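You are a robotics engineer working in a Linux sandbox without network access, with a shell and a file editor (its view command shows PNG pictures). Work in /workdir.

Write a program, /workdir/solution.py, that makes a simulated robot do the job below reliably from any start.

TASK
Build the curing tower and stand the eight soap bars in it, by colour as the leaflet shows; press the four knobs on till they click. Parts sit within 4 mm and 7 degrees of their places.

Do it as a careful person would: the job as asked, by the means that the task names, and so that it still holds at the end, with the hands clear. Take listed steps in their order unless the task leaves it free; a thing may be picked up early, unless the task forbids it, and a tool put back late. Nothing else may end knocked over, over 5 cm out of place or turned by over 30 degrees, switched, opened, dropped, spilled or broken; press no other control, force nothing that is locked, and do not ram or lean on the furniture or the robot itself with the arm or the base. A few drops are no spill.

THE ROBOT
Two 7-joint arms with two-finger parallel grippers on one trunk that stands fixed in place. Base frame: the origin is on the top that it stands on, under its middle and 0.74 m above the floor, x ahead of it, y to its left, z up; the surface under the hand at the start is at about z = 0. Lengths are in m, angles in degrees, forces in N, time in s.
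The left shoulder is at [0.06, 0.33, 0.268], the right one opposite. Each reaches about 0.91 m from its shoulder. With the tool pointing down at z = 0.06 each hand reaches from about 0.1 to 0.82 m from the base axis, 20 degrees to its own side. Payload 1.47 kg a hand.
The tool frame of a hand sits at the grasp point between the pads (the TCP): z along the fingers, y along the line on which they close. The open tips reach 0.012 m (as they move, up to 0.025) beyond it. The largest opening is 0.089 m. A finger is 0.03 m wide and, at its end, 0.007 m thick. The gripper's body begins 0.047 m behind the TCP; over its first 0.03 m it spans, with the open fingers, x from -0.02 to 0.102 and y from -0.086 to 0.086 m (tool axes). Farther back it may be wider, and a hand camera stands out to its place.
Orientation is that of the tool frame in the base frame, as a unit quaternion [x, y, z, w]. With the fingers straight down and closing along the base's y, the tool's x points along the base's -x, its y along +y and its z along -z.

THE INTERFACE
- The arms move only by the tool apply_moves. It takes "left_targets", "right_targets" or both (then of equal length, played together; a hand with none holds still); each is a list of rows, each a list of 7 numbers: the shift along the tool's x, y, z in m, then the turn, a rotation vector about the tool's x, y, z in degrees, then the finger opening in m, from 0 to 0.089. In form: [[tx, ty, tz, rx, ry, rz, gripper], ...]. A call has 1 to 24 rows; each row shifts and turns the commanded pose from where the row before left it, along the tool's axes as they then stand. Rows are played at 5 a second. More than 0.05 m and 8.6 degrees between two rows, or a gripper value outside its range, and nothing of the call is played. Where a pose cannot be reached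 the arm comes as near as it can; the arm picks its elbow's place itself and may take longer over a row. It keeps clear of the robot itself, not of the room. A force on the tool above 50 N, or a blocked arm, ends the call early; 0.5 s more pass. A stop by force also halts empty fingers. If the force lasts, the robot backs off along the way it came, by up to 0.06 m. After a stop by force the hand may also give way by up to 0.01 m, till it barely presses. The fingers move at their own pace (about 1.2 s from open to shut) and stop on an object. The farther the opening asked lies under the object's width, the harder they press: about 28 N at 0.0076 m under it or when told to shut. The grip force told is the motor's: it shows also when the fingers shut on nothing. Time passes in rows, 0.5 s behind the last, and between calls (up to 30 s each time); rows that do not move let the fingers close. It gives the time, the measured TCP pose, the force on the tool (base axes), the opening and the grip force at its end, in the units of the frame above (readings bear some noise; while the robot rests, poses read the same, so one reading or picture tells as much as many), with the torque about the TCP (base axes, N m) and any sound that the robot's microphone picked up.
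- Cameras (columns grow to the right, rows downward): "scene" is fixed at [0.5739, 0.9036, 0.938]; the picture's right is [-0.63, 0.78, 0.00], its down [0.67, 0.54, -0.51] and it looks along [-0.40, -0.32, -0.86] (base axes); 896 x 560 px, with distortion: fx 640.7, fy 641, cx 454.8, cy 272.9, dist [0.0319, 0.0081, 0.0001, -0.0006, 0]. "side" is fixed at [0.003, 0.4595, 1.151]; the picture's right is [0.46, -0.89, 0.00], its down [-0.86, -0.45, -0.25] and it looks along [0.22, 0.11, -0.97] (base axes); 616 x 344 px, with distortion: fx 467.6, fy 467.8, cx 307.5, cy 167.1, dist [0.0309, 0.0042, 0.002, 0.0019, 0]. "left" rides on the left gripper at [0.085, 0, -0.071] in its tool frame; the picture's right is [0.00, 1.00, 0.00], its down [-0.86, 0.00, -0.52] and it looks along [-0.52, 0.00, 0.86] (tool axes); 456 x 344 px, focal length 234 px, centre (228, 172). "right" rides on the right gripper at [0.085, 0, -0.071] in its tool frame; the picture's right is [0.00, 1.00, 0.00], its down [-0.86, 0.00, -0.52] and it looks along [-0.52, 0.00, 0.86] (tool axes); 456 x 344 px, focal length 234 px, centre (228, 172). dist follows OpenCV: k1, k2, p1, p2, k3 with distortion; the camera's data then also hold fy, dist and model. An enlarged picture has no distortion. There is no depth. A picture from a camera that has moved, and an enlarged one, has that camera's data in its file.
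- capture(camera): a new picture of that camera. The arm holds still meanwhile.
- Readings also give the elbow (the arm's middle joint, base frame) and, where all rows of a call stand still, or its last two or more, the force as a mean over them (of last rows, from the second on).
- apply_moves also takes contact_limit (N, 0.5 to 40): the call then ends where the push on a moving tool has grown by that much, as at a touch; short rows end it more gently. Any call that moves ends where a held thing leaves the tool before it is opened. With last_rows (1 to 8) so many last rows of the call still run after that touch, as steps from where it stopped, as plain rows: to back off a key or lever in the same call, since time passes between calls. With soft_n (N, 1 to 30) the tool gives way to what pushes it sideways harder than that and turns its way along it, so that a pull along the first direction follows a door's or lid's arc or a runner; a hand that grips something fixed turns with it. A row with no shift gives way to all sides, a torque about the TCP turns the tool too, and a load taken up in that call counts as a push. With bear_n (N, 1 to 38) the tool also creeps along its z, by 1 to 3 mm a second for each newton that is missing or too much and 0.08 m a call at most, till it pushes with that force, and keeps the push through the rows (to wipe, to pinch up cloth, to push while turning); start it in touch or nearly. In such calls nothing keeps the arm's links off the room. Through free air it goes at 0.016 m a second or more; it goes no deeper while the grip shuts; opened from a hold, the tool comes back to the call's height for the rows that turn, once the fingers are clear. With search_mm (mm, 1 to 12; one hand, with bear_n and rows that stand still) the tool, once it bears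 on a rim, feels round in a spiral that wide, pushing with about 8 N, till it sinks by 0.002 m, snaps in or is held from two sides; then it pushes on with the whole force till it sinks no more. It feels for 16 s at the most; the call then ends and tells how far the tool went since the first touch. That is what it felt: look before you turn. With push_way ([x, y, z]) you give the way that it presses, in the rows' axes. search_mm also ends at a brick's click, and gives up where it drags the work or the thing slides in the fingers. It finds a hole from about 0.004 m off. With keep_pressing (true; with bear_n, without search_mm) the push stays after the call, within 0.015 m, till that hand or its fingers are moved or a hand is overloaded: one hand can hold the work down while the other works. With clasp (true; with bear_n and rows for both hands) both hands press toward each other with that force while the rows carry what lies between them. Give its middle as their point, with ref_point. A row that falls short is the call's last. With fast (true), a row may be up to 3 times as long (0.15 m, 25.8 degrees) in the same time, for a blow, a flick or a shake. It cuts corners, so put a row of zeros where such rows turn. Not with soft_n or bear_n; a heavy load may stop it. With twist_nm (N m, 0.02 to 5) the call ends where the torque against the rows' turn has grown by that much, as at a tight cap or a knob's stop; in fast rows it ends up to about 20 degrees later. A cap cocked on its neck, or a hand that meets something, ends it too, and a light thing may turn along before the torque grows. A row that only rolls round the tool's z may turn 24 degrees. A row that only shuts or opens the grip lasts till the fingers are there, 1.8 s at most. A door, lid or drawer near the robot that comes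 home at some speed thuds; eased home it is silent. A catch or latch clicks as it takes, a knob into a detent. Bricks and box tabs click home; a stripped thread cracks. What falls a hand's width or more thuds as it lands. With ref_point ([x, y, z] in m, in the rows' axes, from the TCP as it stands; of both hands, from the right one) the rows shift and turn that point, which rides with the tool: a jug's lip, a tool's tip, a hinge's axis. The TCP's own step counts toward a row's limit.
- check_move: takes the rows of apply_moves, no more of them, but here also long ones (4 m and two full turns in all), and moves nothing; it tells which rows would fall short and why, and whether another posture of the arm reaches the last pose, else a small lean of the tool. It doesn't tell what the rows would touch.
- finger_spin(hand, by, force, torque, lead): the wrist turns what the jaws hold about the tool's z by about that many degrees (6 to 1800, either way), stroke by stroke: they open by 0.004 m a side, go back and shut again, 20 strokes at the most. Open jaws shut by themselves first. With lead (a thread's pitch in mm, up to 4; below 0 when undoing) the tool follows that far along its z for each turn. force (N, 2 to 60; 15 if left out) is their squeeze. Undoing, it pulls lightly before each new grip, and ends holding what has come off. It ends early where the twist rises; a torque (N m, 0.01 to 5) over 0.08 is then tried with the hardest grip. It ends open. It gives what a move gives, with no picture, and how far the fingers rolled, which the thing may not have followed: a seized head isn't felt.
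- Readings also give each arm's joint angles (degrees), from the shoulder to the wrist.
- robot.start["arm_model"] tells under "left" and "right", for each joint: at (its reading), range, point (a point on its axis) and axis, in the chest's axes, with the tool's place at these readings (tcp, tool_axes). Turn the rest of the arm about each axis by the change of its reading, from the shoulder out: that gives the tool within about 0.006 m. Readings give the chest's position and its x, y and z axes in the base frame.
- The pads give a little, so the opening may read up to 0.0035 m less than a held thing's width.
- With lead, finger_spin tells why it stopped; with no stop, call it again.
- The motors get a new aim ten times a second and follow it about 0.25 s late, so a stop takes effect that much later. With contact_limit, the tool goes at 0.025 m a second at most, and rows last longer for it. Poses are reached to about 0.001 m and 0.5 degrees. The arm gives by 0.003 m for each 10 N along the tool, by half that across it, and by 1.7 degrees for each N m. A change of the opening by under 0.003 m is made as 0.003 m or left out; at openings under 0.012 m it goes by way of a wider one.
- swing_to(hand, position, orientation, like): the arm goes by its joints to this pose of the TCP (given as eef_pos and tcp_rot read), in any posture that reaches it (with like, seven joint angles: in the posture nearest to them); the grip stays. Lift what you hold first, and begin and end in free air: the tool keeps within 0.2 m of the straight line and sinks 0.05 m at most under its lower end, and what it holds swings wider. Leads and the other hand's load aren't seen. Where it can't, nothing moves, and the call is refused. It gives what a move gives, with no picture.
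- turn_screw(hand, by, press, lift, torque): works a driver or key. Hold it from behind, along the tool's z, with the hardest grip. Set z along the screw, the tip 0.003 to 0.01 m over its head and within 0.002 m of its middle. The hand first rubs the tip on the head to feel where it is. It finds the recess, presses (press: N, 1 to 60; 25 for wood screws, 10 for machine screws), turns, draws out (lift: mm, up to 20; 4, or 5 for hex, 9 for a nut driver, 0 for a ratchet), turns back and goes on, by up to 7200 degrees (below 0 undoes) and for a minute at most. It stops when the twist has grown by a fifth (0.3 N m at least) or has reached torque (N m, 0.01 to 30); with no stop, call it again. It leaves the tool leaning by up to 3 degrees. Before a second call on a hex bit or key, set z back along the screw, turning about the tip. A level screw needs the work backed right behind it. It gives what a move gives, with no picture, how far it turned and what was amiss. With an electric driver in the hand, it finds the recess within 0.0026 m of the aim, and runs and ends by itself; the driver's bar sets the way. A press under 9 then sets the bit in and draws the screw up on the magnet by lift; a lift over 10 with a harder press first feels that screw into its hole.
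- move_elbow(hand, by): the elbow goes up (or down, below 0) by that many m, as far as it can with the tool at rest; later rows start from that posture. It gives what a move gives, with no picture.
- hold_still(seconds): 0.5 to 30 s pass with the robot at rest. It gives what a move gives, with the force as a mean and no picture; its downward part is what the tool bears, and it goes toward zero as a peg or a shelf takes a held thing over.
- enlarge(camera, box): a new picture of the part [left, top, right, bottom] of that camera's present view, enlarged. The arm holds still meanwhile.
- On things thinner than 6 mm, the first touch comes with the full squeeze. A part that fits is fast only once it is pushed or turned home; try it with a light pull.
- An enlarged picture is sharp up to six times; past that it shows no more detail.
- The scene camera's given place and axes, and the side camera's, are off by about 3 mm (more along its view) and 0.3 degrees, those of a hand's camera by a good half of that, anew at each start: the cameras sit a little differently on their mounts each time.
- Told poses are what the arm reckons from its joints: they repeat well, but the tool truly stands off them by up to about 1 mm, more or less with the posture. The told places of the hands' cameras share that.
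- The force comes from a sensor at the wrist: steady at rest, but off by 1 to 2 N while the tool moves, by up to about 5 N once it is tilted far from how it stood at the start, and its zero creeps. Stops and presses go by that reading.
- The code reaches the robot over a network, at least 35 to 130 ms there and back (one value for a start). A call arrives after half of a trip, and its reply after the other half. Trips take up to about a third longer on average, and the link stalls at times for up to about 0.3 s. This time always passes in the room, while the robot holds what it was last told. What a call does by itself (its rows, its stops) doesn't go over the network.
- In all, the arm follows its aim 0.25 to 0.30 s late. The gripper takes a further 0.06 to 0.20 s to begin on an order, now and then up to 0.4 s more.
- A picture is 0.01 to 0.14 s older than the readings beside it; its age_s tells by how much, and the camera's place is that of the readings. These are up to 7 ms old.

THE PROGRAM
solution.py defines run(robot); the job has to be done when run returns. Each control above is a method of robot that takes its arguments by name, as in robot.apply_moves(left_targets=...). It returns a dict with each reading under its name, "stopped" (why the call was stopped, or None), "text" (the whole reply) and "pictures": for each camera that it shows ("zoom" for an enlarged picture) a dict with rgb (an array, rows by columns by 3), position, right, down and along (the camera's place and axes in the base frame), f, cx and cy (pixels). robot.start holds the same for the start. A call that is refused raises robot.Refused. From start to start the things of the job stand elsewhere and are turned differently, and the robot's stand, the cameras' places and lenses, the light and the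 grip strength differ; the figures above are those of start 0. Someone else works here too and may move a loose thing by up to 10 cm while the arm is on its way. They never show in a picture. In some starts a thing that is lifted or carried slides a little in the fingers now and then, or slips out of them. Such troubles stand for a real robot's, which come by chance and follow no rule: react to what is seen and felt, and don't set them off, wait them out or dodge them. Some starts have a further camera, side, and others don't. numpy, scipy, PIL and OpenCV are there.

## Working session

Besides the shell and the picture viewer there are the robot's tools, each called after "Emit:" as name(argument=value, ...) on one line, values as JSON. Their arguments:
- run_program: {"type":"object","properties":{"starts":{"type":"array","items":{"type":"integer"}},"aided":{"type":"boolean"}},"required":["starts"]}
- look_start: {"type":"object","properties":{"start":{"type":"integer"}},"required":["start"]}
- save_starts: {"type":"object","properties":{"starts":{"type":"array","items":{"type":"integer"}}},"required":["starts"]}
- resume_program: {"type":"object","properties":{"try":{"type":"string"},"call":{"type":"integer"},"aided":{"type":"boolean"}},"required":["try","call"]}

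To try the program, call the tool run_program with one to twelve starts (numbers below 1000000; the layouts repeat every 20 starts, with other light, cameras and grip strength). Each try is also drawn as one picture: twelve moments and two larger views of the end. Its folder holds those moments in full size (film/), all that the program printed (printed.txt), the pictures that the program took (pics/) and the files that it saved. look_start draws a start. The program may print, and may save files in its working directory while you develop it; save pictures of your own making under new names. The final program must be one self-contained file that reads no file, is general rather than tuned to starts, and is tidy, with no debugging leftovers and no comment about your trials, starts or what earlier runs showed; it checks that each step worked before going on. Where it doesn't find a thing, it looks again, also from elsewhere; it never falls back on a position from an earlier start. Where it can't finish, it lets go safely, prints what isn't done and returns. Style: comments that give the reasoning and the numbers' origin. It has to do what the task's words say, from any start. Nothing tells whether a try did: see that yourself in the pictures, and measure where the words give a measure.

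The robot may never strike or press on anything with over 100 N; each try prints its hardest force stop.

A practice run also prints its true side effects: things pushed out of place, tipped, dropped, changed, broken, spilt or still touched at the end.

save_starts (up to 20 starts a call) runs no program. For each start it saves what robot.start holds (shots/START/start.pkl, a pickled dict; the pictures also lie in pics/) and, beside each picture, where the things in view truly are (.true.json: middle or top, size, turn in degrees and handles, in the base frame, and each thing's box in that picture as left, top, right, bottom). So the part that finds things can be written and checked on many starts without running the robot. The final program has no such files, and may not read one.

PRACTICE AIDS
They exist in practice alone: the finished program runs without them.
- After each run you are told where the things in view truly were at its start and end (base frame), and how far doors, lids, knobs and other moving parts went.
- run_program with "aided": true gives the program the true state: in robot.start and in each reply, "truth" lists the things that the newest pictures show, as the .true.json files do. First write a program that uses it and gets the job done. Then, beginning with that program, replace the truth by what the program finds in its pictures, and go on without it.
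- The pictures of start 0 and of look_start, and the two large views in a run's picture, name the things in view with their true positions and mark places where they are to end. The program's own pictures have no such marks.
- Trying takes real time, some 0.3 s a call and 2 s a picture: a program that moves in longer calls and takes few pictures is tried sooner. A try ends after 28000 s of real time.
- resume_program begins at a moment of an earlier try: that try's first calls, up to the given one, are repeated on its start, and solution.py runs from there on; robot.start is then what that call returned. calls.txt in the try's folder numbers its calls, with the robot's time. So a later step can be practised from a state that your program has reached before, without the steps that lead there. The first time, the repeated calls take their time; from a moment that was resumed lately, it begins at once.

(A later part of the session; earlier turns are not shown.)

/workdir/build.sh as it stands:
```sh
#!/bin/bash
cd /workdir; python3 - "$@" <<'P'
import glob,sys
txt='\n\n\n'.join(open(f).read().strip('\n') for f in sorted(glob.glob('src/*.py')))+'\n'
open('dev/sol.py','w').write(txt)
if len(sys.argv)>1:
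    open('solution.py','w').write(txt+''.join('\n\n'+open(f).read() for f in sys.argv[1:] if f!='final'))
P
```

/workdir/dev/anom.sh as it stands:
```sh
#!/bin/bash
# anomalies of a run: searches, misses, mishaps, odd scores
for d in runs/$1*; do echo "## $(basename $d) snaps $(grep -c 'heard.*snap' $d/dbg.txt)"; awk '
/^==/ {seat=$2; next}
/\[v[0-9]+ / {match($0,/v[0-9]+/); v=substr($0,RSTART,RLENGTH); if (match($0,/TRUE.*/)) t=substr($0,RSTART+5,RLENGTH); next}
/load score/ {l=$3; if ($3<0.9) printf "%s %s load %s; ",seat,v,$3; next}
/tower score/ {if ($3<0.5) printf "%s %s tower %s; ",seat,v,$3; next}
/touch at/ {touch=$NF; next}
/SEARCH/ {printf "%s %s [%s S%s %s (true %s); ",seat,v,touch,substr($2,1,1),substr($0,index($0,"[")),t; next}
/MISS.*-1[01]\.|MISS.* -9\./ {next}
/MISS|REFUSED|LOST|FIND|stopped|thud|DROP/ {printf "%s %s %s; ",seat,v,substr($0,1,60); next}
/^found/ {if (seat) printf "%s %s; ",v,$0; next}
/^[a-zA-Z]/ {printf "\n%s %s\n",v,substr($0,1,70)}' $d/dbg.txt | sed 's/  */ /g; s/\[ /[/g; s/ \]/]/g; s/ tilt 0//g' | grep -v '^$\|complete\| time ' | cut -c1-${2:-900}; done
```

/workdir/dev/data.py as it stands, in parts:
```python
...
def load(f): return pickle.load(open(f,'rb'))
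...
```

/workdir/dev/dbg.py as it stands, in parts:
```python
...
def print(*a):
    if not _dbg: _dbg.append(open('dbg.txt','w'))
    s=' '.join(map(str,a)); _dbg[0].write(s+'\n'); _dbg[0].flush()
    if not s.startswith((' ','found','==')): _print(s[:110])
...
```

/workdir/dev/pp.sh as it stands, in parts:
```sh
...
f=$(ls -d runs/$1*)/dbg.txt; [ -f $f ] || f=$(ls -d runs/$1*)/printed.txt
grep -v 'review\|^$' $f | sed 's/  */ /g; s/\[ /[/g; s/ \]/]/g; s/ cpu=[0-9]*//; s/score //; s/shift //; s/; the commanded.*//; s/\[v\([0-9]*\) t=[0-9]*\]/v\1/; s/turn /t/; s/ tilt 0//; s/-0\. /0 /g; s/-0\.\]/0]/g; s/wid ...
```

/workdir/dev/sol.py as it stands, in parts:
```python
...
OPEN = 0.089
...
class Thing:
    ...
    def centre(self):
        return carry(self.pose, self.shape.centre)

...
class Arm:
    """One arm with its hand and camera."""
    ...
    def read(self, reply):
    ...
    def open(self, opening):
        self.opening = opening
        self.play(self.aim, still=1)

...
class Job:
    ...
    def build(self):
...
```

Emit:
run_program(starts=[66,63,69], aided=true)

```text
start 66: the program ran to its end; ended at 768 s after 495 calls; force stops 0; side effects: none; picture: runs/028_start66/film.png
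truly, at the start (base frame, m): tower base middle [0.207, 0.298, 0.017], turned -91.0 degrees; slatted shelf middle [0.343, 0.3, 0.019], turned -90.0 degrees; tower post middle [0.21, 0.103, 0.066], turned -72.0 degrees; tower post middle [0.226, 0.054, 0.066], turned -72.0 degrees; tower post middle [0.242, 0.004, 0.066], turned -72.0 degrees; tower post middle [0.258, -0.045, 0.066], turned -72.0 degrees; purple soap bar middle [0.076, 0.425, 0.024], turned -84.0 degrees; green soap bar middle [0.378, 0.458, 0.024], turned 90.0 degrees; green soap bar middle [0.062, 0.609, 0.024], turned -124.0 degrees; purple soap bar middle [0.366, 0.551, 0.024], turned -64.0 degrees; yellow soap bar middle [0.212, 0.525, 0.024], turned -110.0 degrees; pink soap bar middle [0.274, 0.582, 0.024], turned -78.0 degrees; pink soap bar middle [0.157, 0.59, 0.024], turned -92.0 degrees; yellow soap bar middle [0.301, 0.5, 0.024], turned -87.0 degrees; post knob middle [0.408, 0.119, 0.012], turned -46.0 degrees; post knob middle [0.043, 0.121, 0.012], turned -9.0 degrees
truly, at the end (base frame, m): tower base middle [0.205, 0.299, 0.017], turned -91.0 degrees; slatted shelf middle [0.205, 0.299, 0.123], turned -91.0 degrees; tower post middle [0.235, 0.19, 0.072], turned -34.0 degrees; tower post middle [0.173, 0.191, 0.072], turned -132.0 degrees; tower post middle [0.237, 0.407, 0.072], turned 62.0 degrees; tower post middle [0.175, 0.408, 0.072], turned -74.0 degrees; purple soap bar middle [0.205, 0.365, 0.041], turned -90.0 degrees; green soap bar middle [0.205, 0.275, 0.041], turned -91.0 degrees; green soap bar middle [0.205, 0.322, 0.041], turned 89.0 degrees; purple soap bar middle [0.205, 0.233, 0.041], turned 90.0 degrees; yellow soap bar middle [0.206, 0.365, 0.137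], turned -91.0 degrees; pink soap bar middle [0.205, 0.276, 0.137], turned -91.0 degrees; pink soap bar middle [0.206, 0.324, 0.137], turned -91.0 degrees; yellow soap bar middle [0.205, 0.233, 0.137], turned -91.0 degrees; post knob middle [0.173, 0.191, 0.132], turned -17.0 degrees; post knob middle [0.237, 0.407, 0.132], turned 170.0 degrees
The tower is complete.
time 768 looks 71 cpu 161

start 63: the program ran to its end; ended at 840 s after 522 calls; force stops 0; side effects: none; picture: runs/028_start63/film.png
truly, at the start (base frame, m): tower base middle [0.224, 0.396, 0.017], turned 84.0 degrees; slatted shelf middle [0.385, 0.509, 0.019], turned 89.0 degrees; tower post middle [0.201, 0.209, 0.066], turned -96.0 degrees; tower post middle [0.195, 0.157, 0.066], turned -96.0 degrees; tower post middle [0.19, 0.105, 0.066], turned -96.0 degrees; tower post middle [0.184, 0.054, 0.066], turned -96.0 degrees; purple soap bar middle [0.02, 0.497, 0.024], turned -121.0 degrees; green soap bar middle [0.2, 0.681, 0.024], turned -101.0 degrees; green soap bar middle [0.179, 0.748, 0.024], turned 3.0 degrees; purple soap bar middle [0.319, 0.668, 0.024], turned -88.0 degrees; yellow soap bar middle [0.102, 0.565, 0.024], turned -99.0 degrees; pink soap bar middle [0.29, 0.73, 0.024], turned -55.0 degrees; pink soap bar middle [0.131, 0.667, 0.024], turned -1.0 degrees; yellow soap bar middle [0.258, 0.58, 0.024], turned -121.0 degrees; post knob middle [0.259, 0.223, 0.012], turned 54.0 degrees; post knob middle [0.321, 0.297, 0.012], turned 2.0 degrees
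truly, at the end (base frame, m): tower base middle [0.224, 0.396, 0.017], turned 84.0 degrees; slatted shelf middle [0.224, 0.396, 0.123], turned 84.0 degrees; tower post middle [0.181, 0.292, 0.072], turned -77.0 degrees; tower post middle [0.243, 0.284, 0.072], turned -41.0 degrees; tower post middle [0.267, 0.499, 0.072], turned 3.0 degrees; tower post middle [0.205, 0.507, 0.072], turned 28.0 degrees; purple soap bar middle [0.217, 0.331, 0.041], turned 84.0 degrees; green soap bar middle [0.222, 0.372, 0.041], turned 83.0 degrees; green soap bar middle [0.226, 0.419, 0.041], turned 83.0 degrees; purple soap bar middle [0.231, 0.461, 0.041], turned -96.0 degrees; yellow soap bar middle [0.216, 0.33, 0.137], turned 83.0 degrees; pink soap bar middle [0.226, 0.42, 0.137], turned -97.0 degrees; pink soap bar middle [0.221, 0.372, 0.137], turned -96.0 degrees; yellow soap bar middle [0.231, 0.461, 0.137], turned 84.0 degrees; post knob middle [0.205, 0.507, 0.132], turned 122.0 degrees; post knob middle [0.181, 0.292, 0.132], turned 8.0 degrees
knob: the fingers shut to 0 mm
The tower is complete.
time 840 looks 76 cpu 182

start 69: the program ran to its end; ended at 815 s after 490 calls; force stops 0; side effects: none; picture: runs/028_start69/film.png
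truly, at the start (base frame, m): tower base middle [0.232, 0.412, 0.017], turned -90.0 degrees; slatted shelf middle [0.397, 0.393, 0.019], turned 91.0 degrees; tower post middle [0.213, 0.215, 0.066], turned -89.0 degrees; tower post middle [0.214, 0.163, 0.066], turned -89.0 degrees; tower post middle [0.216, 0.111, 0.066], turned -89.0 degrees; tower post middle [0.217, 0.059, 0.066], turned -89.0 degrees; purple soap bar middle [0.092, 0.583, 0.024], turned -60.0 degrees; green soap bar middle [0.384, 0.598, 0.024], turned 94.0 degrees; green soap bar middle [0.101, 0.686, 0.024], turned 72.0 degrees; purple soap bar middle [0.33, 0.665, 0.024], turned 144.0 degrees; yellow soap bar middle [0.251, 0.601, 0.024], turned -97.0 degrees; pink soap bar middle [0.413, 0.654, 0.024], turned 61.0 degrees; pink soap bar middle [0.21, 0.665, 0.024], turned -79.0 degrees; yellow soap bar middle [0.32, 0.555, 0.024], turned 179.0 degrees; post knob middle [0.084, 0.165, 0.012], turned -70.0 degrees; post knob middle [0.136, 0.431, 0.012], turned 56.0 degrees
truly, at the end (base frame, m): tower base middle [0.232, 0.412, 0.017], turned -90.0 degrees; slatted shelf middle [0.232, 0.412, 0.123], turned 90.0 degrees; tower post middle [0.264, 0.304, 0.072], turned -58.0 degrees; tower post middle [0.202, 0.304, 0.072], turned -46.0 degrees; tower post middle [0.263, 0.52, 0.072], turned 16.0 degrees; tower post middle [0.201, 0.52, 0.072], turned 12.0 degrees; purple soap bar middle [0.232, 0.347, 0.041], turned -90.0 degrees; green soap bar middle [0.233, 0.388, 0.041], turned -90.0 degrees; green soap bar middle [0.232, 0.436, 0.041], turned 90.0 degrees; purple soap bar middle [0.231, 0.478, 0.041], turned 91.0 degrees; yellow soap bar middle [0.232, 0.347, 0.137], turned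 -89.0 degrees; pink soap bar middle [0.232, 0.436, 0.137], turned 90.0 degrees; pink soap bar middle [0.232, 0.388, 0.137], turned -89.0 degrees; yellow soap bar middle [0.232, 0.478, 0.137], turned 91.0 degrees; post knob middle [0.263, 0.52, 0.132], turned 50.0 degrees; post knob middle [0.201, 0.52, 0.132], turned 72.0 degrees
The tower is complete.
time 815 looks 70 cpu 192
```

```bash
cd /workdir; dev/anom.sh 028; grep -n -B12 -A25 "fingers shut" runs/028_start63/dbg.txt | cut -c1-170
```

```text
## 028_start63 snaps 4
post v29 [20.6] SF [-2.3 2.8 0.3] (true [-0.4 0.1 0.1] tilt 1); post v38 [16.6] SF [6. 2. -4.2] (true [0.2 0.9 -0.] tilt 1); 
v47 knob: the fingers shut to 0 mm
v49 found white [0.355 0.257 0.012] up 1.0 score 0.18; knob v51 load 0.79; knob v52 load 0.83; 
## 028_start66 snaps 4
purple v21 [7.1] ST [-2.7 3.2 0.6] (true [-0.3 1.2 0.1]); post v25 [20.8] SF [1.3 3. -1.1] (true [0.1 -0.1 -0.2]); post v37 [20.3] SF [-0.9 1.4 -1.9] (true [0.2 0.3 0.5]); knob v53 load 0.71; knob v54 load 0.72; 
## 028_start69 snaps 4
post v29 [19.8] SF [-3.9 1.5 -0.4] (true [-0.1 0.8 0.1]); post v37 [18.8] SF [3.9 3.6 -1.5] (true [-1.7 2. -0.5]); knob v47 load 0.78; knob v48 load 0.82; 
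186-  load score 1.54 shift [0.  0.1 0. ] turn -0.1
187-  tower score 0.77 shift [ 0.1 -0.3 -0.1] turn 0.00
188-  touch at [ 0.4 -0.2  2.6]
189-  knob top at [ 0.7 -0.5  2.7] tilt 0
190-    heard snap apply_moves
191-  pressed 20 [ 3.4 -1.5  1.1]
192-== knob [-0.108  0.031]
193-  take left at [0.32  0.296 0.012] width 0.0223 tool [-2.  0. 29.] tilt 7
194-  [v47 t=497 cpu=119]
195-  review white 0.10 share 1.00 score 0.73 moved [-0.5  0.6]
196-  review white 0.12 share 0.59 score 0.69 moved [0.5 0.9]
197-  review white 0.00 share 1.00 score 0.80 moved [0.4 0.9]
198:knob: the fingers shut to 0 mm
199-  [v48 t=512 cpu=120]
200-  review white 0.10 share 1.00 score 0.85 moved [-0.1  0.7]
201-  review white 0.12 share 1.00 score 1.00 moved [0.8 1.3]
202-  [v49 t=515 cpu=120]
203-  review white 0.10 share 1.00 score 0.83 moved [-0.6  0.4]
204-  review white 0.12 share 1.00 score 0.69 moved [0.2 0.6]
205-found white [0.355 0.257 0.012] up 1.0 score 0.18
206-  take left at [0.355 0.257 0.012] width 0.0223 tool [-2.  0. 29.] tilt 7
207-  [v50 t=535 cpu=134]
208-  review white 0.10 share 1.00 score 0.70 moved [-0.7  0.8]
209-  review white 0.07 share 1.00 score 0.78 moved [0.4 1. ]
210-  review white 0.00 share 1.00 score 0.82 moved [0.3 0.2]
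211-  [v51 t=548 cpu=135] TRUE [-0.2  0.2 -0.3] tilt 1
212-  load score 0.79 shift [0.  0.4 0. ] turn -0.2
213-  tower score 0.92 shift [ 1.   0.4 -0.2] turn -0.11
214-  [v52 t=553 cpu=137] TRUE [ 0.4 -0.4 -0.4] tilt 0
215-  load score 0.83 shift [ 0.   0.3 -0. ] turn -0.1
216-  tower score 0.89 shift [-0.1  0.  -0. ] turn -0.04
217-  touch at [ 0.5 -0.   3.5]
218-  knob top at [-0.3 -0.2  3. ] tilt 10
219-    heard snap apply_moves
220-  pressed 20 [ 3.2 -0.9  1.5]
221-== knob [ 0.108 -0.031]
222-  take left at [0.378 0.188 0.012] width 0.0223 tool [ 0.  0. 27.] tilt 0
223-  [v53 t=578 cpu=140]
```

```bash
cd /workdir
cat > dev/scn2.py <<'E'
# practice only: lets the held part fall at chosen moments
DROPS=3
_st={}
def _drop(a,why):
    p=a.load; print(f'DROP {_st["seat"].name} {why} at {p.centre.round(3)}')
    z=[[0]*6+[float(min(a.width+.012,OPEN))]]
    a.robot.apply_moves(**{a.side+'_targets':z}); r=a.robot.apply_moves(**{a.side+'_targets':[[0]*6+[0.0]]}); a.read(r)
def _maybe(a,why):
    s=_st.get('seat')
    if a.load and s in _st['plan']:
        _st['n'][why]+=1
        if _st['plan'][s]==(why,_st['n'][why]): del _st['plan'][s]; _drop(a,why)
_sw=Arm.swing
def _swing(self,j):
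    if self.load and _st['plan'].get(_st.get('seat'),('',))[0]=='swing':
        _sw(self,self.joints+(j-self.joints)*_st['rng'].uniform(.3,.9)); _maybe(self,'swing')
    _sw(self,j)
Arm.swing=_swing
_lk2=Arm.look
def _look2(self):
    if _n[0]>230: raise SystemExit
    _maybe(self,'look'); return _lk2(self)
Arm.look=_look2
_wo=Job.work_on
def _work(self,seat):
    if _st.get('seat') is not seat: _st['seat']=seat; _st['n']=Counter()
    _wo(self,seat)
Job.work_on=_work
_in=Job.__init__
def _init(self,robot):
    _in(self,robot); rng=_st['rng']=np.random.default_rng(int(robot.start['pictures']['scene']['rgb'].sum()))
    kinds=[self.seats[:4],self.seats[4:8],self.seats[9:13],self.seats[13:]]
    _st['plan']={}
    for k in rng.permutation(4)[:DROPS]:
        _st['plan'][kinds[k][rng.integers(4)]]=[('swing',1),('swing',1),('look',1),('look',2)][rng.integers(4)]
Job.__init__=_init
_run2=run
def run(robot):
    try: _run2(robot)
    except SystemExit: print('GAVE UP')
E
./build.sh dev/dbg.py dev/scn2.py; python3 -c "import solution"
```

```text
(no output)
```

Emit:
run_program(starts=[60,61,62,64], aided=true)

```text
start 60: the program ran to its end; ended at 1140 s after 604 calls; force stops 0; side effects: none; picture: runs/029_start60/film.png
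truly, at the start (base frame, m): tower base middle [0.215, 0.5, 0.017], turned -90.0 degrees; slatted shelf middle [0.359, 0.511, 0.019], turned -97.0 degrees; tower post middle [0.24, 0.306, 0.066], turned -90.0 degrees; tower post middle [0.24, 0.254, 0.066], turned -90.0 degrees; tower post middle [0.24, 0.202, 0.066], turned -90.0 degrees; tower post middle [0.24, 0.15, 0.066], turned -90.0 degrees; purple soap bar middle [0.098, 0.617, 0.024], turned -63.0 degrees; green soap bar middle [0.368, 0.701, 0.024], turned -133.0 degrees; green soap bar middle [0.071, 0.744, 0.024], turned 135.0 degrees; purple soap bar middle [0.39, 0.781, 0.024], turned 155.0 degrees; yellow soap bar middle [0.179, 0.754, 0.024], turned -112.0 degrees; pink soap bar middle [0.268, 0.84, 0.024], turned -87.0 degrees; pink soap bar middle [0.159, 0.687, 0.024], turned -115.0 degrees; yellow soap bar middle [0.251, 0.658, 0.024], turned -89.0 degrees; post knob middle [0.09, 0.446, 0.012], turned 23.0 degrees; post knob middle [0.34, 0.319, 0.012], turned -11.0 degrees
truly, at the end (base frame, m): tower base middle [0.215, 0.501, 0.017], turned -90.0 degrees; slatted shelf middle [0.214, 0.501, 0.123], turned -90.0 degrees; tower post middle [0.184, 0.392, 0.072], turned -71.0 degrees; tower post middle [0.246, 0.393, 0.072], turned -34.0 degrees; tower post middle [0.245, 0.609, 0.072], turned 5.0 degrees; tower post middle [0.183, 0.609, 0.072], turned 38.0 degrees; purple soap bar middle [0.214, 0.567, 0.041], turned -90.0 degrees; green soap bar middle [0.214, 0.477, 0.041], turned -90.0 degrees; green soap bar middle [0.214, 0.525, 0.041], turned 90.0 degrees; purple soap bar middle [0.215, 0.435, 0.041], turned -90.0 degrees; yellow soap bar middle [0.215, 0.434, 0.137], turned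 90.0 degrees; pink soap bar middle [0.215, 0.476, 0.137], turned -90.0 degrees; pink soap bar middle [0.214, 0.525, 0.137], turned -90.0 degrees; yellow soap bar middle [0.215, 0.566, 0.137], turned -90.0 degrees; post knob middle [0.245, 0.609, 0.132], turned -6.0 degrees; post knob middle [0.184, 0.609, 0.132], turned 71.0 degrees
DROP purple bar swing at [0.161 0.566 0.108]
purple bar: the part slipped out of the fingers
DROP knob swing at [0.277 0.367 0.177]
knob: the part slipped out of the fingers
DROP yellow bar look at [0.215 0.566 0.199]
yellow bar: the part slipped out of the fingers
The tower is complete.
time 1140 looks 92 cpu 341

start 61: the program ran to its end; ended at 4215 s after 1192 calls; force stops 0; side effects: none; picture: runs/029_start61/film.png
truly, at the start (base frame, m): tower base middle [0.213, 0.293, 0.017], turned -92.0 degrees; slatted shelf middle [0.375, 0.29, 0.019], turned 106.0 degrees; tower post middle [0.21, 0.114, 0.066], turned -82.0 degrees; tower post middle [0.217, 0.062, 0.066], turned -82.0 degrees; tower post middle [0.224, 0.011, 0.066], turned -82.0 degrees; tower post middle [0.231, -0.041, 0.066], turned -82.0 degrees; purple soap bar middle [0.003, 0.429, 0.024], turned 44.0 degrees; green soap bar middle [0.364, 0.49, 0.024], turned -72.0 degrees; green soap bar middle [0.061, 0.516, 0.024], turned 137.0 degrees; purple soap bar middle [0.321, 0.558, 0.024], turned -56.0 degrees; yellow soap bar middle [0.198, 0.49, 0.024], turned -83.0 degrees; pink soap bar middle [0.372, 0.638, 0.024], turned 66.0 degrees; pink soap bar middle [0.17, 0.549, 0.024], turned -73.0 degrees; yellow soap bar middle [0.279, 0.461, 0.024], turned -94.0 degrees; post knob middle [0.417, 0.117, 0.012], turned 23.0 degrees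; post knob middle [0.295, -0.048, 0.012], turned 150.0 degrees
truly, at the end (base frame, m): tower base middle [0.212, 0.293, 0.017], turned -92.0 degrees; slatted shelf middle [0.211, 0.293, 0.123], turned 88.0 degrees; tower post middle [0.238, 0.184, 0.072], turned -21.0 degrees; tower post middle [0.176, 0.186, 0.072], turned -36.0 degrees; tower post middle [0.247, 0.4, 0.072], turned 5.0 degrees; tower post middle [0.185, 0.403, 0.072], turned -26.0 degrees; purple soap bar middle [0.214, 0.359, 0.041], turned -93.0 degrees; green soap bar middle [0.211, 0.269, 0.041], turned 88.0 degrees; green soap bar middle [0.212, 0.317, 0.041], turned 88.0 degrees; purple soap bar middle [0.208, 0.228, 0.041], turned -92.0 degrees; yellow soap bar middle [0.198, 0.49, 0.024], turned -83.0 degrees; pink soap bar middle [0.372, 0.638, 0.024], turned 66.0 degrees; pink soap bar middle [0.17, 0.549, 0.024], turned -73.0 degrees; yellow soap bar middle [0.279, 0.461, 0.024], turned -94.0 degrees; post knob middle [0.238, 0.184, 0.132], turned 66.0 degrees; post knob middle [0.247, 0.4, 0.132], turned -138.0 degrees
DROP purple bar swing at [0.254 0.257 0.112]
purple bar: the part slipped out of the fingers
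DROP post look at [0.238 0.184 0.108]
post: the part slipped out of the fingers
post: the part did not go in
DROP knob swing at [0.191 0.142 0.156]
knob: the part slipped out of the fingers
knob: the fingers shut to 0 mm
knob: a part is not where it was seen
knob: the part is not to be found
knob: a part is not where it was seen
knob: the part is not to be found
knob: the part is not to be found
knob: the robot would not go all the way
knob: the fingers met something on the way down
knob: the fingers met something on the way down
knob: the fingers met something on the way down
knob: a part is not where it was seen
GAVE UP

start 62: the program ran to its end; ended at 1561 s after 759 calls; force stops 0; side effects: none; picture: runs/029_start62/film.png
truly, at the start (base frame, m): tower base middle [0.203, 0.412, 0.017], turned -93.0 degrees; slatted shelf middle [0.368, 0.382, 0.019], turned -98.0 degrees; tower post middle [0.25, 0.213, 0.066], turned -83.0 degrees; tower post middle [0.257, 0.162, 0.066], turned -83.0 degrees; tower post middle [0.263, 0.11, 0.066], turned -83.0 degrees; tower post middle [0.269, 0.058, 0.066], turned -83.0 degrees; purple soap bar middle [0.081, 0.511, 0.024], turned 31.0 degrees; green soap bar middle [0.377, 0.618, 0.024], turned -109.0 degrees; green soap bar middle [0.213, 0.693, 0.024], turned -173.0 degrees; purple soap bar middle [0.298, 0.623, 0.024], turned -95.0 degrees; yellow soap bar middle [0.085, 0.612, 0.024], turned -79.0 degrees; pink soap bar middle [0.371, 0.712, 0.024], turned -65.0 degrees; pink soap bar middle [0.14, 0.692, 0.024], turned 98.0 degrees; yellow soap bar middle [0.201, 0.601, 0.024], turned 55.0 degrees; post knob middle [0.159, 0.114, 0.012], turned 142.0 degrees; post knob middle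 [0.075, 0.185, 0.012], turned -177.0 degrees
truly, at the end (base frame, m): tower base middle [0.2, 0.413, 0.017], turned -92.0 degrees; slatted shelf middle [0.2, 0.413, 0.123], turned -92.0 degrees; tower post middle [0.228, 0.303, 0.072], turned -85.0 degrees; tower post middle [0.165, 0.306, 0.072], turned 5.0 degrees; tower post middle [0.236, 0.52, 0.072], turned 9.0 degrees; tower post middle [0.174, 0.522, 0.072], turned 52.0 degrees; purple soap bar middle [0.198, 0.347, 0.041], turned -92.0 degrees; green soap bar middle [0.202, 0.437, 0.041], turned -92.0 degrees; green soap bar middle [0.199, 0.39, 0.041], turned -92.0 degrees; purple soap bar middle [0.202, 0.479, 0.041], turned -92.0 degrees; yellow soap bar middle [0.198, 0.347, 0.137], turned -92.0 degrees; pink soap bar middle [0.034, 0.631, 0.024], turned 150.0 degrees; pink soap bar middle [0.2, 0.389, 0.137], turned 88.0 degrees; yellow soap bar middle [0.201, 0.601, 0.024], turned 55.0 degrees; post knob middle [0.165, 0.306, 0.132], turned 171.0 degrees; post knob middle [0.174, 0.522, 0.132], turned -75.0 degrees
DROP green bar swing at [0.258 0.4   0.138]
green bar: the part slipped out of the fingers
DROP post look at [0.174 0.52  0.107]
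post: the part slipped out of the fingers
DROP pink bar look at [0.198 0.389 0.199]
pink bar: the part slipped out of the fingers
pink bar: a part is not where it was seen
pink bar: the hand met something on its way down
pink bar: the hand met something on its way down
pink bar: the part was set down, to be looked at and taken anew
pink bar: the hand met something on its way down
pink bar: the hand met something on its way down
pink bar: the part was set down, to be looked at and taken anew
pink bar: the hand met something on its way down
pink bar: the hand met something on its way down
pink bar: the part was set down, to be looked at and taken anew
pink bar: the hand met something on its way down
Not done: pink bar, pink bar, yellow bar
time 1561 looks 125 cpu 541

start 64: the program ran to its end; ended at 2178 s after 725 calls; force stops 0; side effects: none; picture: runs/029_start64/film.png
truly, at the start (base frame, m): tower base middle [0.243, 0.391, 0.017], turned -93.0 degrees; slatted shelf middle [0.403, 0.537, 0.019], turned 94.0 degrees; tower post middle [0.288, 0.189, 0.066], turned -118.0 degrees; tower post middle [0.264, 0.144, 0.066], turned -118.0 degrees; tower post middle [0.239, 0.098, 0.066], turned -118.0 degrees; tower post middle [0.215, 0.052, 0.066], turned -118.0 degrees; purple soap bar middle [0.13, 0.526, 0.024], turned -150.0 degrees; green soap bar middle [0.208, 0.577, 0.024], turned -94.0 degrees; green soap bar middle [0.047, 0.724, 0.024], turned -112.0 degrees; purple soap bar middle [0.297, 0.638, 0.024], turned -79.0 degrees; yellow soap bar middle [0.087, 0.612, 0.024], turned -109.0 degrees; pink soap bar middle [0.258, 0.704, 0.024], turned -78.0 degrees; pink soap bar middle [0.178, 0.652, 0.024], turned 67.0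 degrees; yellow soap bar middle [0.302, 0.555, 0.024], turned -89.0 degrees; post knob middle [0.106, 0.421, 0.012], turned -73.0 degrees; post knob middle [0.102, 0.207, 0.012], turned 177.0 degrees
truly, at the end (base frame, m): tower base middle [0.243, 0.391, 0.017], turned -93.0 degrees; slatted shelf middle [0.242, 0.391, 0.123], turned 87.0 degrees; tower post middle [0.269, 0.282, 0.072], turned -81.0 degrees; tower post middle [0.206, 0.285, 0.072], turned -47.0 degrees; tower post middle [0.279, 0.498, 0.072], turned -15.0 degrees; tower post middle [0.217, 0.5, 0.072], turned -16.0 degrees; purple soap bar middle [0.239, 0.326, 0.041], turned 87.0 degrees; green soap bar middle [0.242, 0.368, 0.041], turned -93.0 degrees; green soap bar middle [0.243, 0.415, 0.041], turned -93.0 degrees; purple soap bar middle [0.245, 0.458, 0.041], turned -93.0 degrees; yellow soap bar middle [0.087, 0.612, 0.024], turned -109.0 degrees; pink soap bar middle [0.258, 0.704, 0.024], turned -78.0 degrees; pink soap bar middle [0.178, 0.652, 0.024], turned 67.0 degrees; yellow soap bar middle [0.302, 0.555, 0.024], turned -89.0 degrees; post knob middle [0.217, 0.5, 0.133], turned -119.0 degrees; post knob middle [0.279, 0.499, 0.132], turned -94.0 degrees
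DROP green bar look at [0.243 0.416 0.061]
green bar: the part did not go in
DROP knob look at [0.217 0.5   0.157]
knob: the part slipped out of the fingers
knob: the fingers met something on the way down
knob: a part is not where it was seen
knob: a part is not where it was seen
knob: a part is not where it was seen
knob: the fingers met something on the way down
knob: the robot would not go all the way
knob: the robot would not go all the way
knob: the robot would not go all the way
knob: the robot would not go all the way
knob: the robot would not go all the way
knob: the robot would not go all the way
Not done: knob, yellow bar, pink bar, pink bar, yellow bar
time 2178 looks 123 cpu 1217
```

```bash
cd /workdir; cat dev/sv.py; grep -A45 "DROP pink" runs/029_start62/dbg.txt | cut -c1-150
```

```text
# usage: sv.py rundir out.png cols scale n n n ...
exec(open('dev/vz.py').read())
import pickle,glob
SH=dict(BASE=BASE,SHELF=SHELF,POST=POST,KNOB=KNOB,SOAP=SOAP,RACK=RACK,LEAFLET=LEAFLET,COLUMN=COLUMN,MAST=MAST)
def lv(r,n):
    f=glob.glob(f'runs/{r}*/**/v{n:03d}.pkl',recursive=True)[0]
    d=pickle.load(open(f,'rb')); v=View(d['pic'],d['tool']@d['mount'],d['grey']); v.valid=np.float32(d['valid']); v.raw=d['pic']['rgb']; v.tool=d['tool']; v.d=d
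    v.things=[Thing(SH[s],c,p) for s,c,p,l in d['parts']]
    v.load=next((t for t,e in zip(v.things,d['parts']) if e[3]),None)
    return v
if __name__=='__main__':
    r,out,cols,S=sys.argv[1],sys.argv[2],int(sys.argv[3]),int(sys.argv[4])
    ims=[]
    for n in sys.argv[5:]:
        v=lv(r,int(n)); im=draw(v,[t for t in v.things if t.shape not in (COLUMN,MAST)],S,v.things)
        cv2.putText(im,n,(5,20),0,.7,(0,0,255),2); ims.append(im)
    while len(ims)%cols: ims.append(ims[0]*0)
    cv2.imwrite(out,np.vstack([np.hstack(ims[i:i+cols]) for i in range(0,len(ims),cols)]))
DROP pink bar look at [0.198 0.389 0.199]
pink bar: the part slipped out of the fingers
  [v84 t=949 cpu=225]
  [v85 t=952 cpu=225]
found pink [0.2   0.39  0.142] up -0.9 score 0.00
  take left at [0.2   0.39  0.142] width 0.056 tool [19.  0.  5.] tilt 46
  [v86 t=973 cpu=240]
  review pink 0.00 share 0.68 score 0.22 moved [ 2.3 -7.6]
  LOST pink [0.2   0.39  0.142] 0.22
pink bar: a part is not where it was seen
  [v87 t=982 cpu=241]
  [v88 t=988 cpu=241]
  [v89 t=1007 cpu=258]
  [v90 t=1032 cpu=277]
  [v91 t=1050 cpu=292]
  [v92 t=1070 cpu=308]
  take left at [0.37  0.711 0.024] width 0.056 tool [ 0.  0. 42.] tilt 0
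  [v93 t=1103 cpu=333]
  review pink 0.00 share 1.00 score 1.00 moved [-0.1  0.8]
  [v94 t=1116 cpu=334] TRUE [0.9 0.4 0.5] tilt 0
  load score 1.47 shift [ 2.2 -0.7  0. ] turn -0.4
  tower score 0.81 shift [ 0.4 -1.4 -0.2] turn -0.07
pink bar: the hand met something on its way down
  [v95 t=1124 cpu=335] TRUE [-1.3  1.7  0.2] tilt 0
  load score 1.52 shift [-0.  -0.2  0. ] turn -0.0
  tower score 0.83 shift [ 0.2 -0.2 -0.1] turn 0.02
pink bar: the hand met something on its way down
  [v96 t=1135 cpu=339] TRUE [-1.1  2.   0.2] tilt 1
  load score 1.82 shift [-0.  -0.1  0. ] turn -0.0
pink bar: the part was set down, to be looked at and taken anew
  [v97 t=1154 cpu=341]
  review yellow 0.17 share 0.73 score 0.77 moved [ 0.3 -0.5]
  [v98 t=1159 cpu=342]
  review yellow 0.17 share 0.71 score 0.93 moved [0.1 0.4]
found pink [0.036 0.631 0.024] up 1.0 score 0.24
  [v99 t=1179 cpu=356]
  review yellow 0.17 share 1.00 score 0.92 moved [ 0.1 -1. ]
  review pink 0.00 share 1.00 score 0.99 moved [-0.3 -0.7]
  [v100 t=1192 cpu=366]
  review pink 0.04 share 1.00 score 0.98 moved [-0.  -0.7]
  [v101 t=1208 cpu=378]
  review pink 0.15 share 1.00 score 0.94 moved [0.4 0.4]
  [v102 t=1225 cpu=389]
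  review yellow 0.05 share 1.00 score 0.87 moved [-0.4 -0.2]
  review pink 0.16 share 0.78 score 0.97 moved [-1.  -0.2]
  take left at [0.036 0.631 0.024] width 0.056 tool [ 0.  0. 42.] tilt 0
```

```bash
cd /workdir; export OMP_NUM_THREADS=1; python3 dev/sv.py 029_start62 dev/o.png 3 1 84 85 86 87 88 94; python3 - <<'E'
import pickle
d=pickle.load(open('/workdir/runs/029_start62/v087.pkl','rb')) if __import__('os').path.exists('/workdir/runs/029_start62/v087.pkl') else None
print([ {k:o[k] for k in ('name','centre','tilt') if k in o} for o in d['truth'] if 'pink' in str(o)])
E
```

```text
[{'name': 'pink soap bar', 'centre': [0.371, 0.712, 0.024], 'tilt': 0}, {'name': 'pink soap bar', 'centre': [0.2, 0.389, 0.137], 'tilt': 0}]
```

View /workdir/dev/o.png

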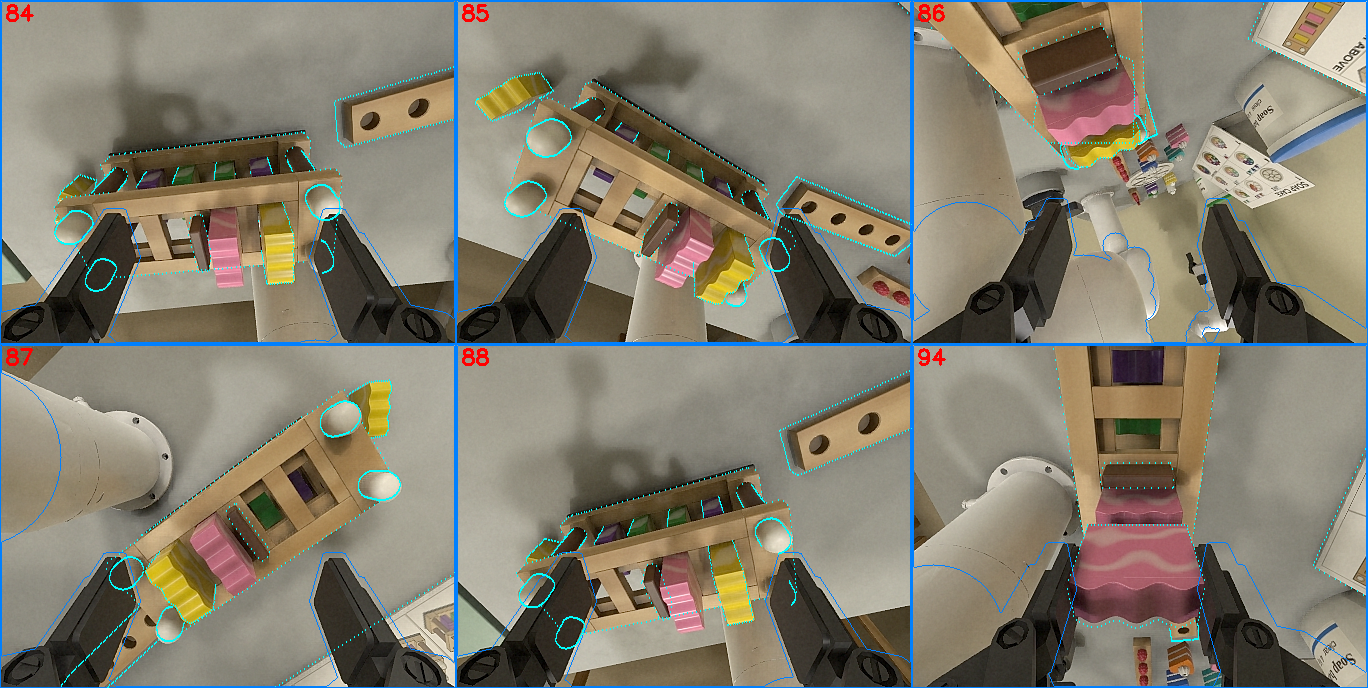

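```bash
cd /workdir; export OMP_NUM_THREADS=1; grep -A400 "DROP knob" runs/029_start64/dbg.txt | grep -v review | cut -c1-120 | tr '\n' ';' | sed 's/  */ /g; s/ cpu=[0-9]*//g; s/ t=[0-9]*//g' | cut -c1-2600; echo; echo; grep -A700 "DROP knob" runs/029_start61/dbg.txt | grep -v review | cut -c1-120 | tr '\n' ';' | sed 's/  */ /g; s/ cpu=[0-9]*//g; s/ t=[0-9]*//g; s/\[v[0-9]*[1-9]\]; *//g' | cut -c1-3000
```

```text
DROP knob look at [0.217 0.5 0.157];knob: the part slipped out of the fingers; [v60]; [v61]; [v62]; [v63]; [v64]; [v65]; [v66]; [v67]; [v68]; [v69]; [v70]; [v71]; [v72]; [v73]; [v74]; [v75]; [v76]; [v77]; [v78]; [v79]; [v80]; [v81]; [v82]; [v83]; [v84];found white [ 0.311 -0.224 0.011] up 0.0 score 0.02; take left at [ 0.311 -0.224 0.011] width 0.0223 tool [22. 0. 18.] tilt 15; [v85];knob: the fingers met something on the way down; take left at [ 0.303 -0.223 0.011] width 0.0223 tool [22. 0. 18.] tilt 15; [v86]; LOST white [ 0.303 -0.223 0.011] 0.42;knob: a part is not where it was seen; [v87]; [v88]; [v89]; [v90]; [v91]; [v92]; [v93]; [v94]; [v95]; [v96]; [v97];found white [ 0.35 -0.267 0.011] up -0.0 score -0.05; take left at [ 0.35 -0.267 0.011] width 0.0223 tool [21. 0. 20.] tilt 30; [v98]; LOST white [ 0.35 -0.267 0.011] 0.36;knob: a part is not where it was seen; [v99]; [v100]; [v101]; [v102]; [v103]; [v104]; [v105]; [v106];found white [ 0.357 -0.289 0.011] up 0.0 score 0.11; take left at [ 0.357 -0.289 0.011] width 0.0223 tool [-16. 0. 28.] tilt 60; [v107]; LOST white [ 0.357 -0.289 0.011] 0.39;knob: a part is not where it was seen; [v108]; [v109]; [v110]; [v111]; [v112]; [v113]; [v114]; [v115]; [v116]; [v117]; [v118]; [v119]; [v120]; [v121]; [v122];found white [ 0.203 -0.246 0.011] up 0.0 score 0.06; take left at [ 0.203 -0.246 0.011] width 0.0223 tool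 [18. 0. 21.] tilt 15; [v123];knob: the fingers met something on the way down; take left at [ 0.197 -0.263 0.011] width 0.0223 tool [21. 0. 20.] tilt 30; RISE fell short; MISS [-3. 11.7 -4.2];knob: the robot would not go all the way; RISE fell short; MISS [-2.9 11.7 -4.1]; take right at [ 0.197 -0.263 0.011] width 0.0223 tool [21. 0. 20.] tilt 30; RISE fell short; MISS [-2.8 11.7 -4. ];knob: the robot would not go all the way; RISE fell short; MISS [-2.9 11.7 -4. ]; take right at [ 0.197 -0.263 0.011] width 0.0223 tool [21. 0. 20.] tilt 30; RISE fell short; MISS [-2.7 11.7 -4. ];knob: the robot would not go all the way; RISE fell short; MISS [-2.8 11.7 -4. ]; take right at [ 0.197 -0.263 0.011] width 0.0223 tool [21. 0. 20.] tilt 30; RISE fell short; MISS [-2.8 11.7 -4. ];knob: the robot would not go all the way; RISE fell short; MISS [-2.9 11.7 -4. ]; take right at [ 0.197 -0.263 0.011] width 0.0223 tool [21. 0. 20.] tilt 30; RISE fell short; MISS [-2.8 11.7 -4. ];knob: the robot would not go all the way; RISE fell short; MISS [-2.8 11.7 -4. ]; take right at [ 0.197 -0.263 0.011] width 0.0223 tool [21. 0. 20.] tilt 30; RISE fell short; MISS [-2.8 11.7 -4. ];knob: the robot would not go all the way;


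DROP knob swing at [0.191 0.142 0.156]; heard thud apply_moves;knob: the part slipped out of the fingers; found white [ 0.38 -0.204 0.011] up 0.0 score 0.05; take left at [0.416 0.116 0.012] width 0.0223 tool [ 0. 0. 27.] tilt 0; [v78] TRUE [ 0.8 0.7 -0.3] tilt 0; load score 1.75 shift [0. 0.2 0. ] turn -0.2; tower score 0.91 shift [0.9 1.5 0.1] turn 0.12; [v79] TRUE [0.6 0.3 0.2] tilt 0; load score 1.76 shift [0. 0. 0.] turn -0.3; tower score 0.90 shift [-0.1 -0.2 -0. ] turn -0.02; touch at [-0.2 0.3 2.4]; knob top at [ 0.1 -0.5 1.6] tilt 0; heard snap apply_moves; pressed 20 [ 3. -2.5 0.4];== knob [-0.108 0.031]; take left at [ 0.293 -0.049 0.012] width 0.0223 tool [ 0. 0. 27.] tilt 0; [v80];knob: the fingers shut to 0 mm; LOST white [ 0.38 -0.204 0.011] 0.07;found white [ 0.389 -0.052 0.012] up 1.0 score 0.23; found white [ 0.291 -0.285 0.011] up 1.0 score -0.10; take left at [0.4 0.025 0.012] width 0.0223 tool [ 0. 0. 27.] tilt 0; load score 1.40 shift [-0. -0.4 -0. ] turn 0.1; tower score 0.93 shift [-0.9 -0.3 -0.2] turn -0.11; load score 1.25 shift [-0. -0. -0.] turn 0.1; tower score 0.91 shift [-0.2 -0.1 -0.1] turn 0.06; touch at [ 0.2 -0.5 2.3]; knob top at [-0.5 -0.5 2.2] tilt 0; heard snap apply_moves; pressed 20 [ 2.5 -2.4 0.8];== knob [ 0.108 -0.031]; take left at [ 0.389 -0.052 0.012] width 0.0223 tool [ 0. 0. 27.] tilt 0; [v88] TRUE [ 1.4 0.3 -0.2] tilt 1; load score 1.66 shift [0. 0.8 0. ] turn -0.0; tower score 0.85 shift [-0.2 -1.8 0.1] turn -0.11; [v89] TRUE [ 1.1 -0.4 -0.4] tilt 1; load score 1.77 shift [0. 0.1 0. ] turn -0.1; tower score 0.77 shift [-0. 0.4 0.3] turn 0.03; touch at [1.3 0.3 3. ]; knob top at [ 0.3 -0.1 2.1] tilt 0; heard snap apply_moves; pressed 20 [3.8 0.9 0.7];== knob [0.108 0.031]; take left at [ 0.291 -0.285 0.011] width 0.0223 tool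 [ 2. 0. 29.] tilt 8; [v90]; LOST white [ 0.291 -0.285 0.011] 0.36;knob: a part is not where it was seen; [v100]; [v110]; knob: the part is not to be found; [v120]; [v130]; found white [ 0.395 -0.268 0.011] up -0.0 score -0.01; take left at [ 0.395 -0.268 0.011] width 0.0223 tool [19. 0. 22.] tilt 38; LOST white [ 0.395 -0.268 0.011] 0.20;knob: a part is not where it was seen; [v140]; [v150]; [v160]; knob: the part is not to be found; [v170]; [v180]; [v190]; knob: the part is not to be found; [v200]; RISE fell short; MISS [ 1.2 11.8 -4.1]; RISE fell short; MISS [ 1.2 11.9 -4. ];knob: the robot would not go all the way; [v210]; [v220]; found white [ 0.297 -0.261 0.012] up -0.0 score 0.08; take left at [ 0.297 -0.261 0.012] width 0.0223 tool [-16. 0. 28.] tilt 60; knob: the fingers met something on the way down; take left at [ 0.288 -0.235 0.012] width 0.0223 tool [-20. 0. 27.] tilt 53; knob: the fingers met something on the way down; take left at [ 0.283 -0.24 0.012] width 0.0223 tool [-16. 0. 28.] tilt 60; knob: the fingers met something on the way down; take left at [ 0.267 -0.247 0.012] width 0.0223 tool [-16. 0. 28.] tilt 60; LOST white [ 0.267 -0.247 0.012] 0.42;knob: a par
```

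```bash
cd /workdir; export OMP_NUM_THREADS=1; ls runs/029_start64/film runs/029_start61/film | tr '\n' ' '; python3 - <<'E'
import pickle,glob
for r,a,b in (('029_start64',60,123),('029_start61',60,230)):
    S=set()
    for n in range(a,b):
        try: d=pickle.load(open(f'/workdir/runs/{r}/v{n:03d}.pkl','rb'))
        except: continue
        for o in d['truth'] or []:
            if 'knob' in o['name']: S.add((tuple(round(x,2) for x in o['centre']),round(o['tilt'],-1)))
    print(r,S)
E
python3 dev/sv.py 029_start64 dev/o.png 3 1 59 60 61 62 85 98
```

```text
runs/029_start61/film: 00_0s.png 01_96s.png 02_191s.png 03_378s.png 04_579s.png 05_1000s.png 06_1267s.png 07_1822s.png 08_2291s.png 09_3178s.png 10_3736s.png 11_4215s.png  runs/029_start64/film: 00_0s.png 01_77s.png 02_112s.png 03_187s.png 04_343s.png 05_474s.png 06_721s.png 07_986s.png 08_1254s.png 09_1580s.png 10_1852s.png 11_2178s.png 029_start64 {((0.22, 0.5, 0.13), 0), ((0.28, 0.5, 0.13), 0)}
029_start61 {((0.24, 0.18, 0.16), 0), ((0.39, -0.05, 0.01), 0), ((0.42, 0.12, 0.01), 0), ((0.24, 0.18, 0.13), 0), ((0.25, 0.4, 0.22), 0), ((0.29, -0.05, 0.01), 0), ((0.25, 0.4, 0.13), 0), ((0.25, 0.4, 0.16), 0)}
```

View /workdir/dev/o.png

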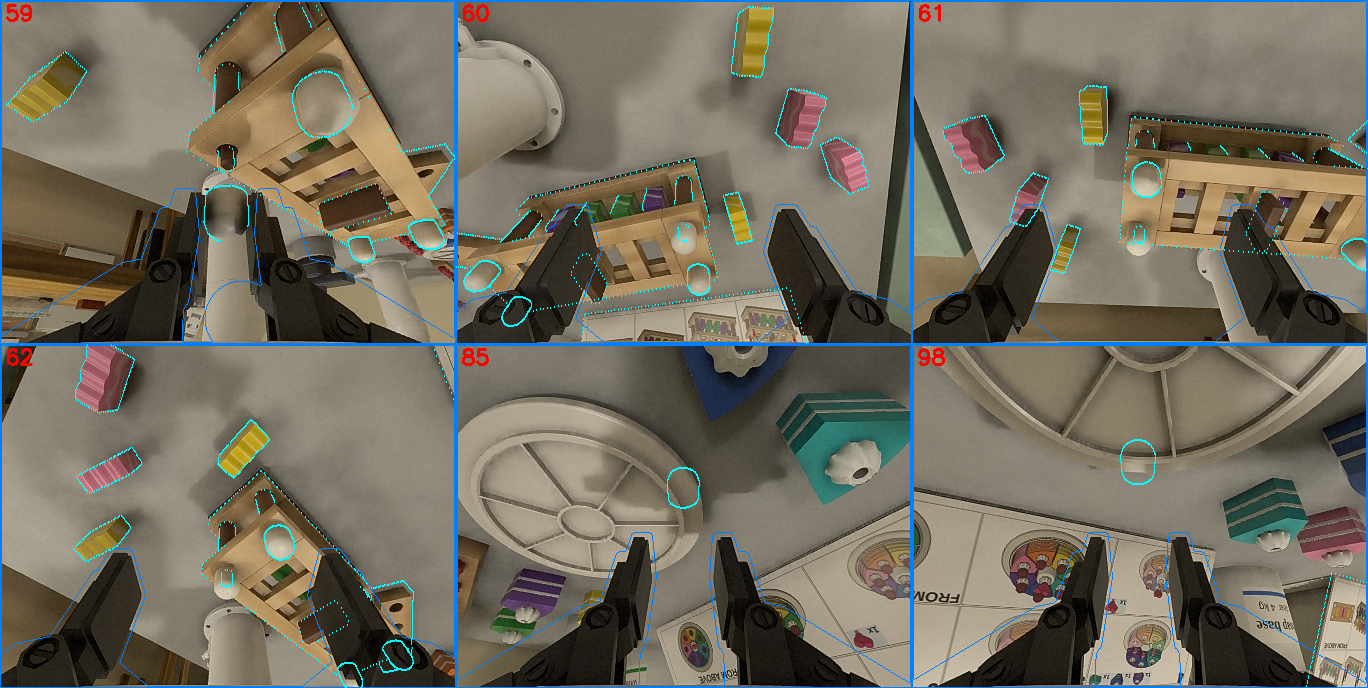

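```bash
cd /workdir; export OMP_NUM_THREADS=1; grep -A12 "DROP knob" runs/029_start61/dbg.txt | grep '\[v' | head -3; python3 dev/sv.py 029_start61 dev/o.png 3 1 71 72 73 74 75 76
```

```text
  [v74 t=717 cpu=198]
  [v75 t=720 cpu=199]
  [v76 t=740 cpu=215]
```

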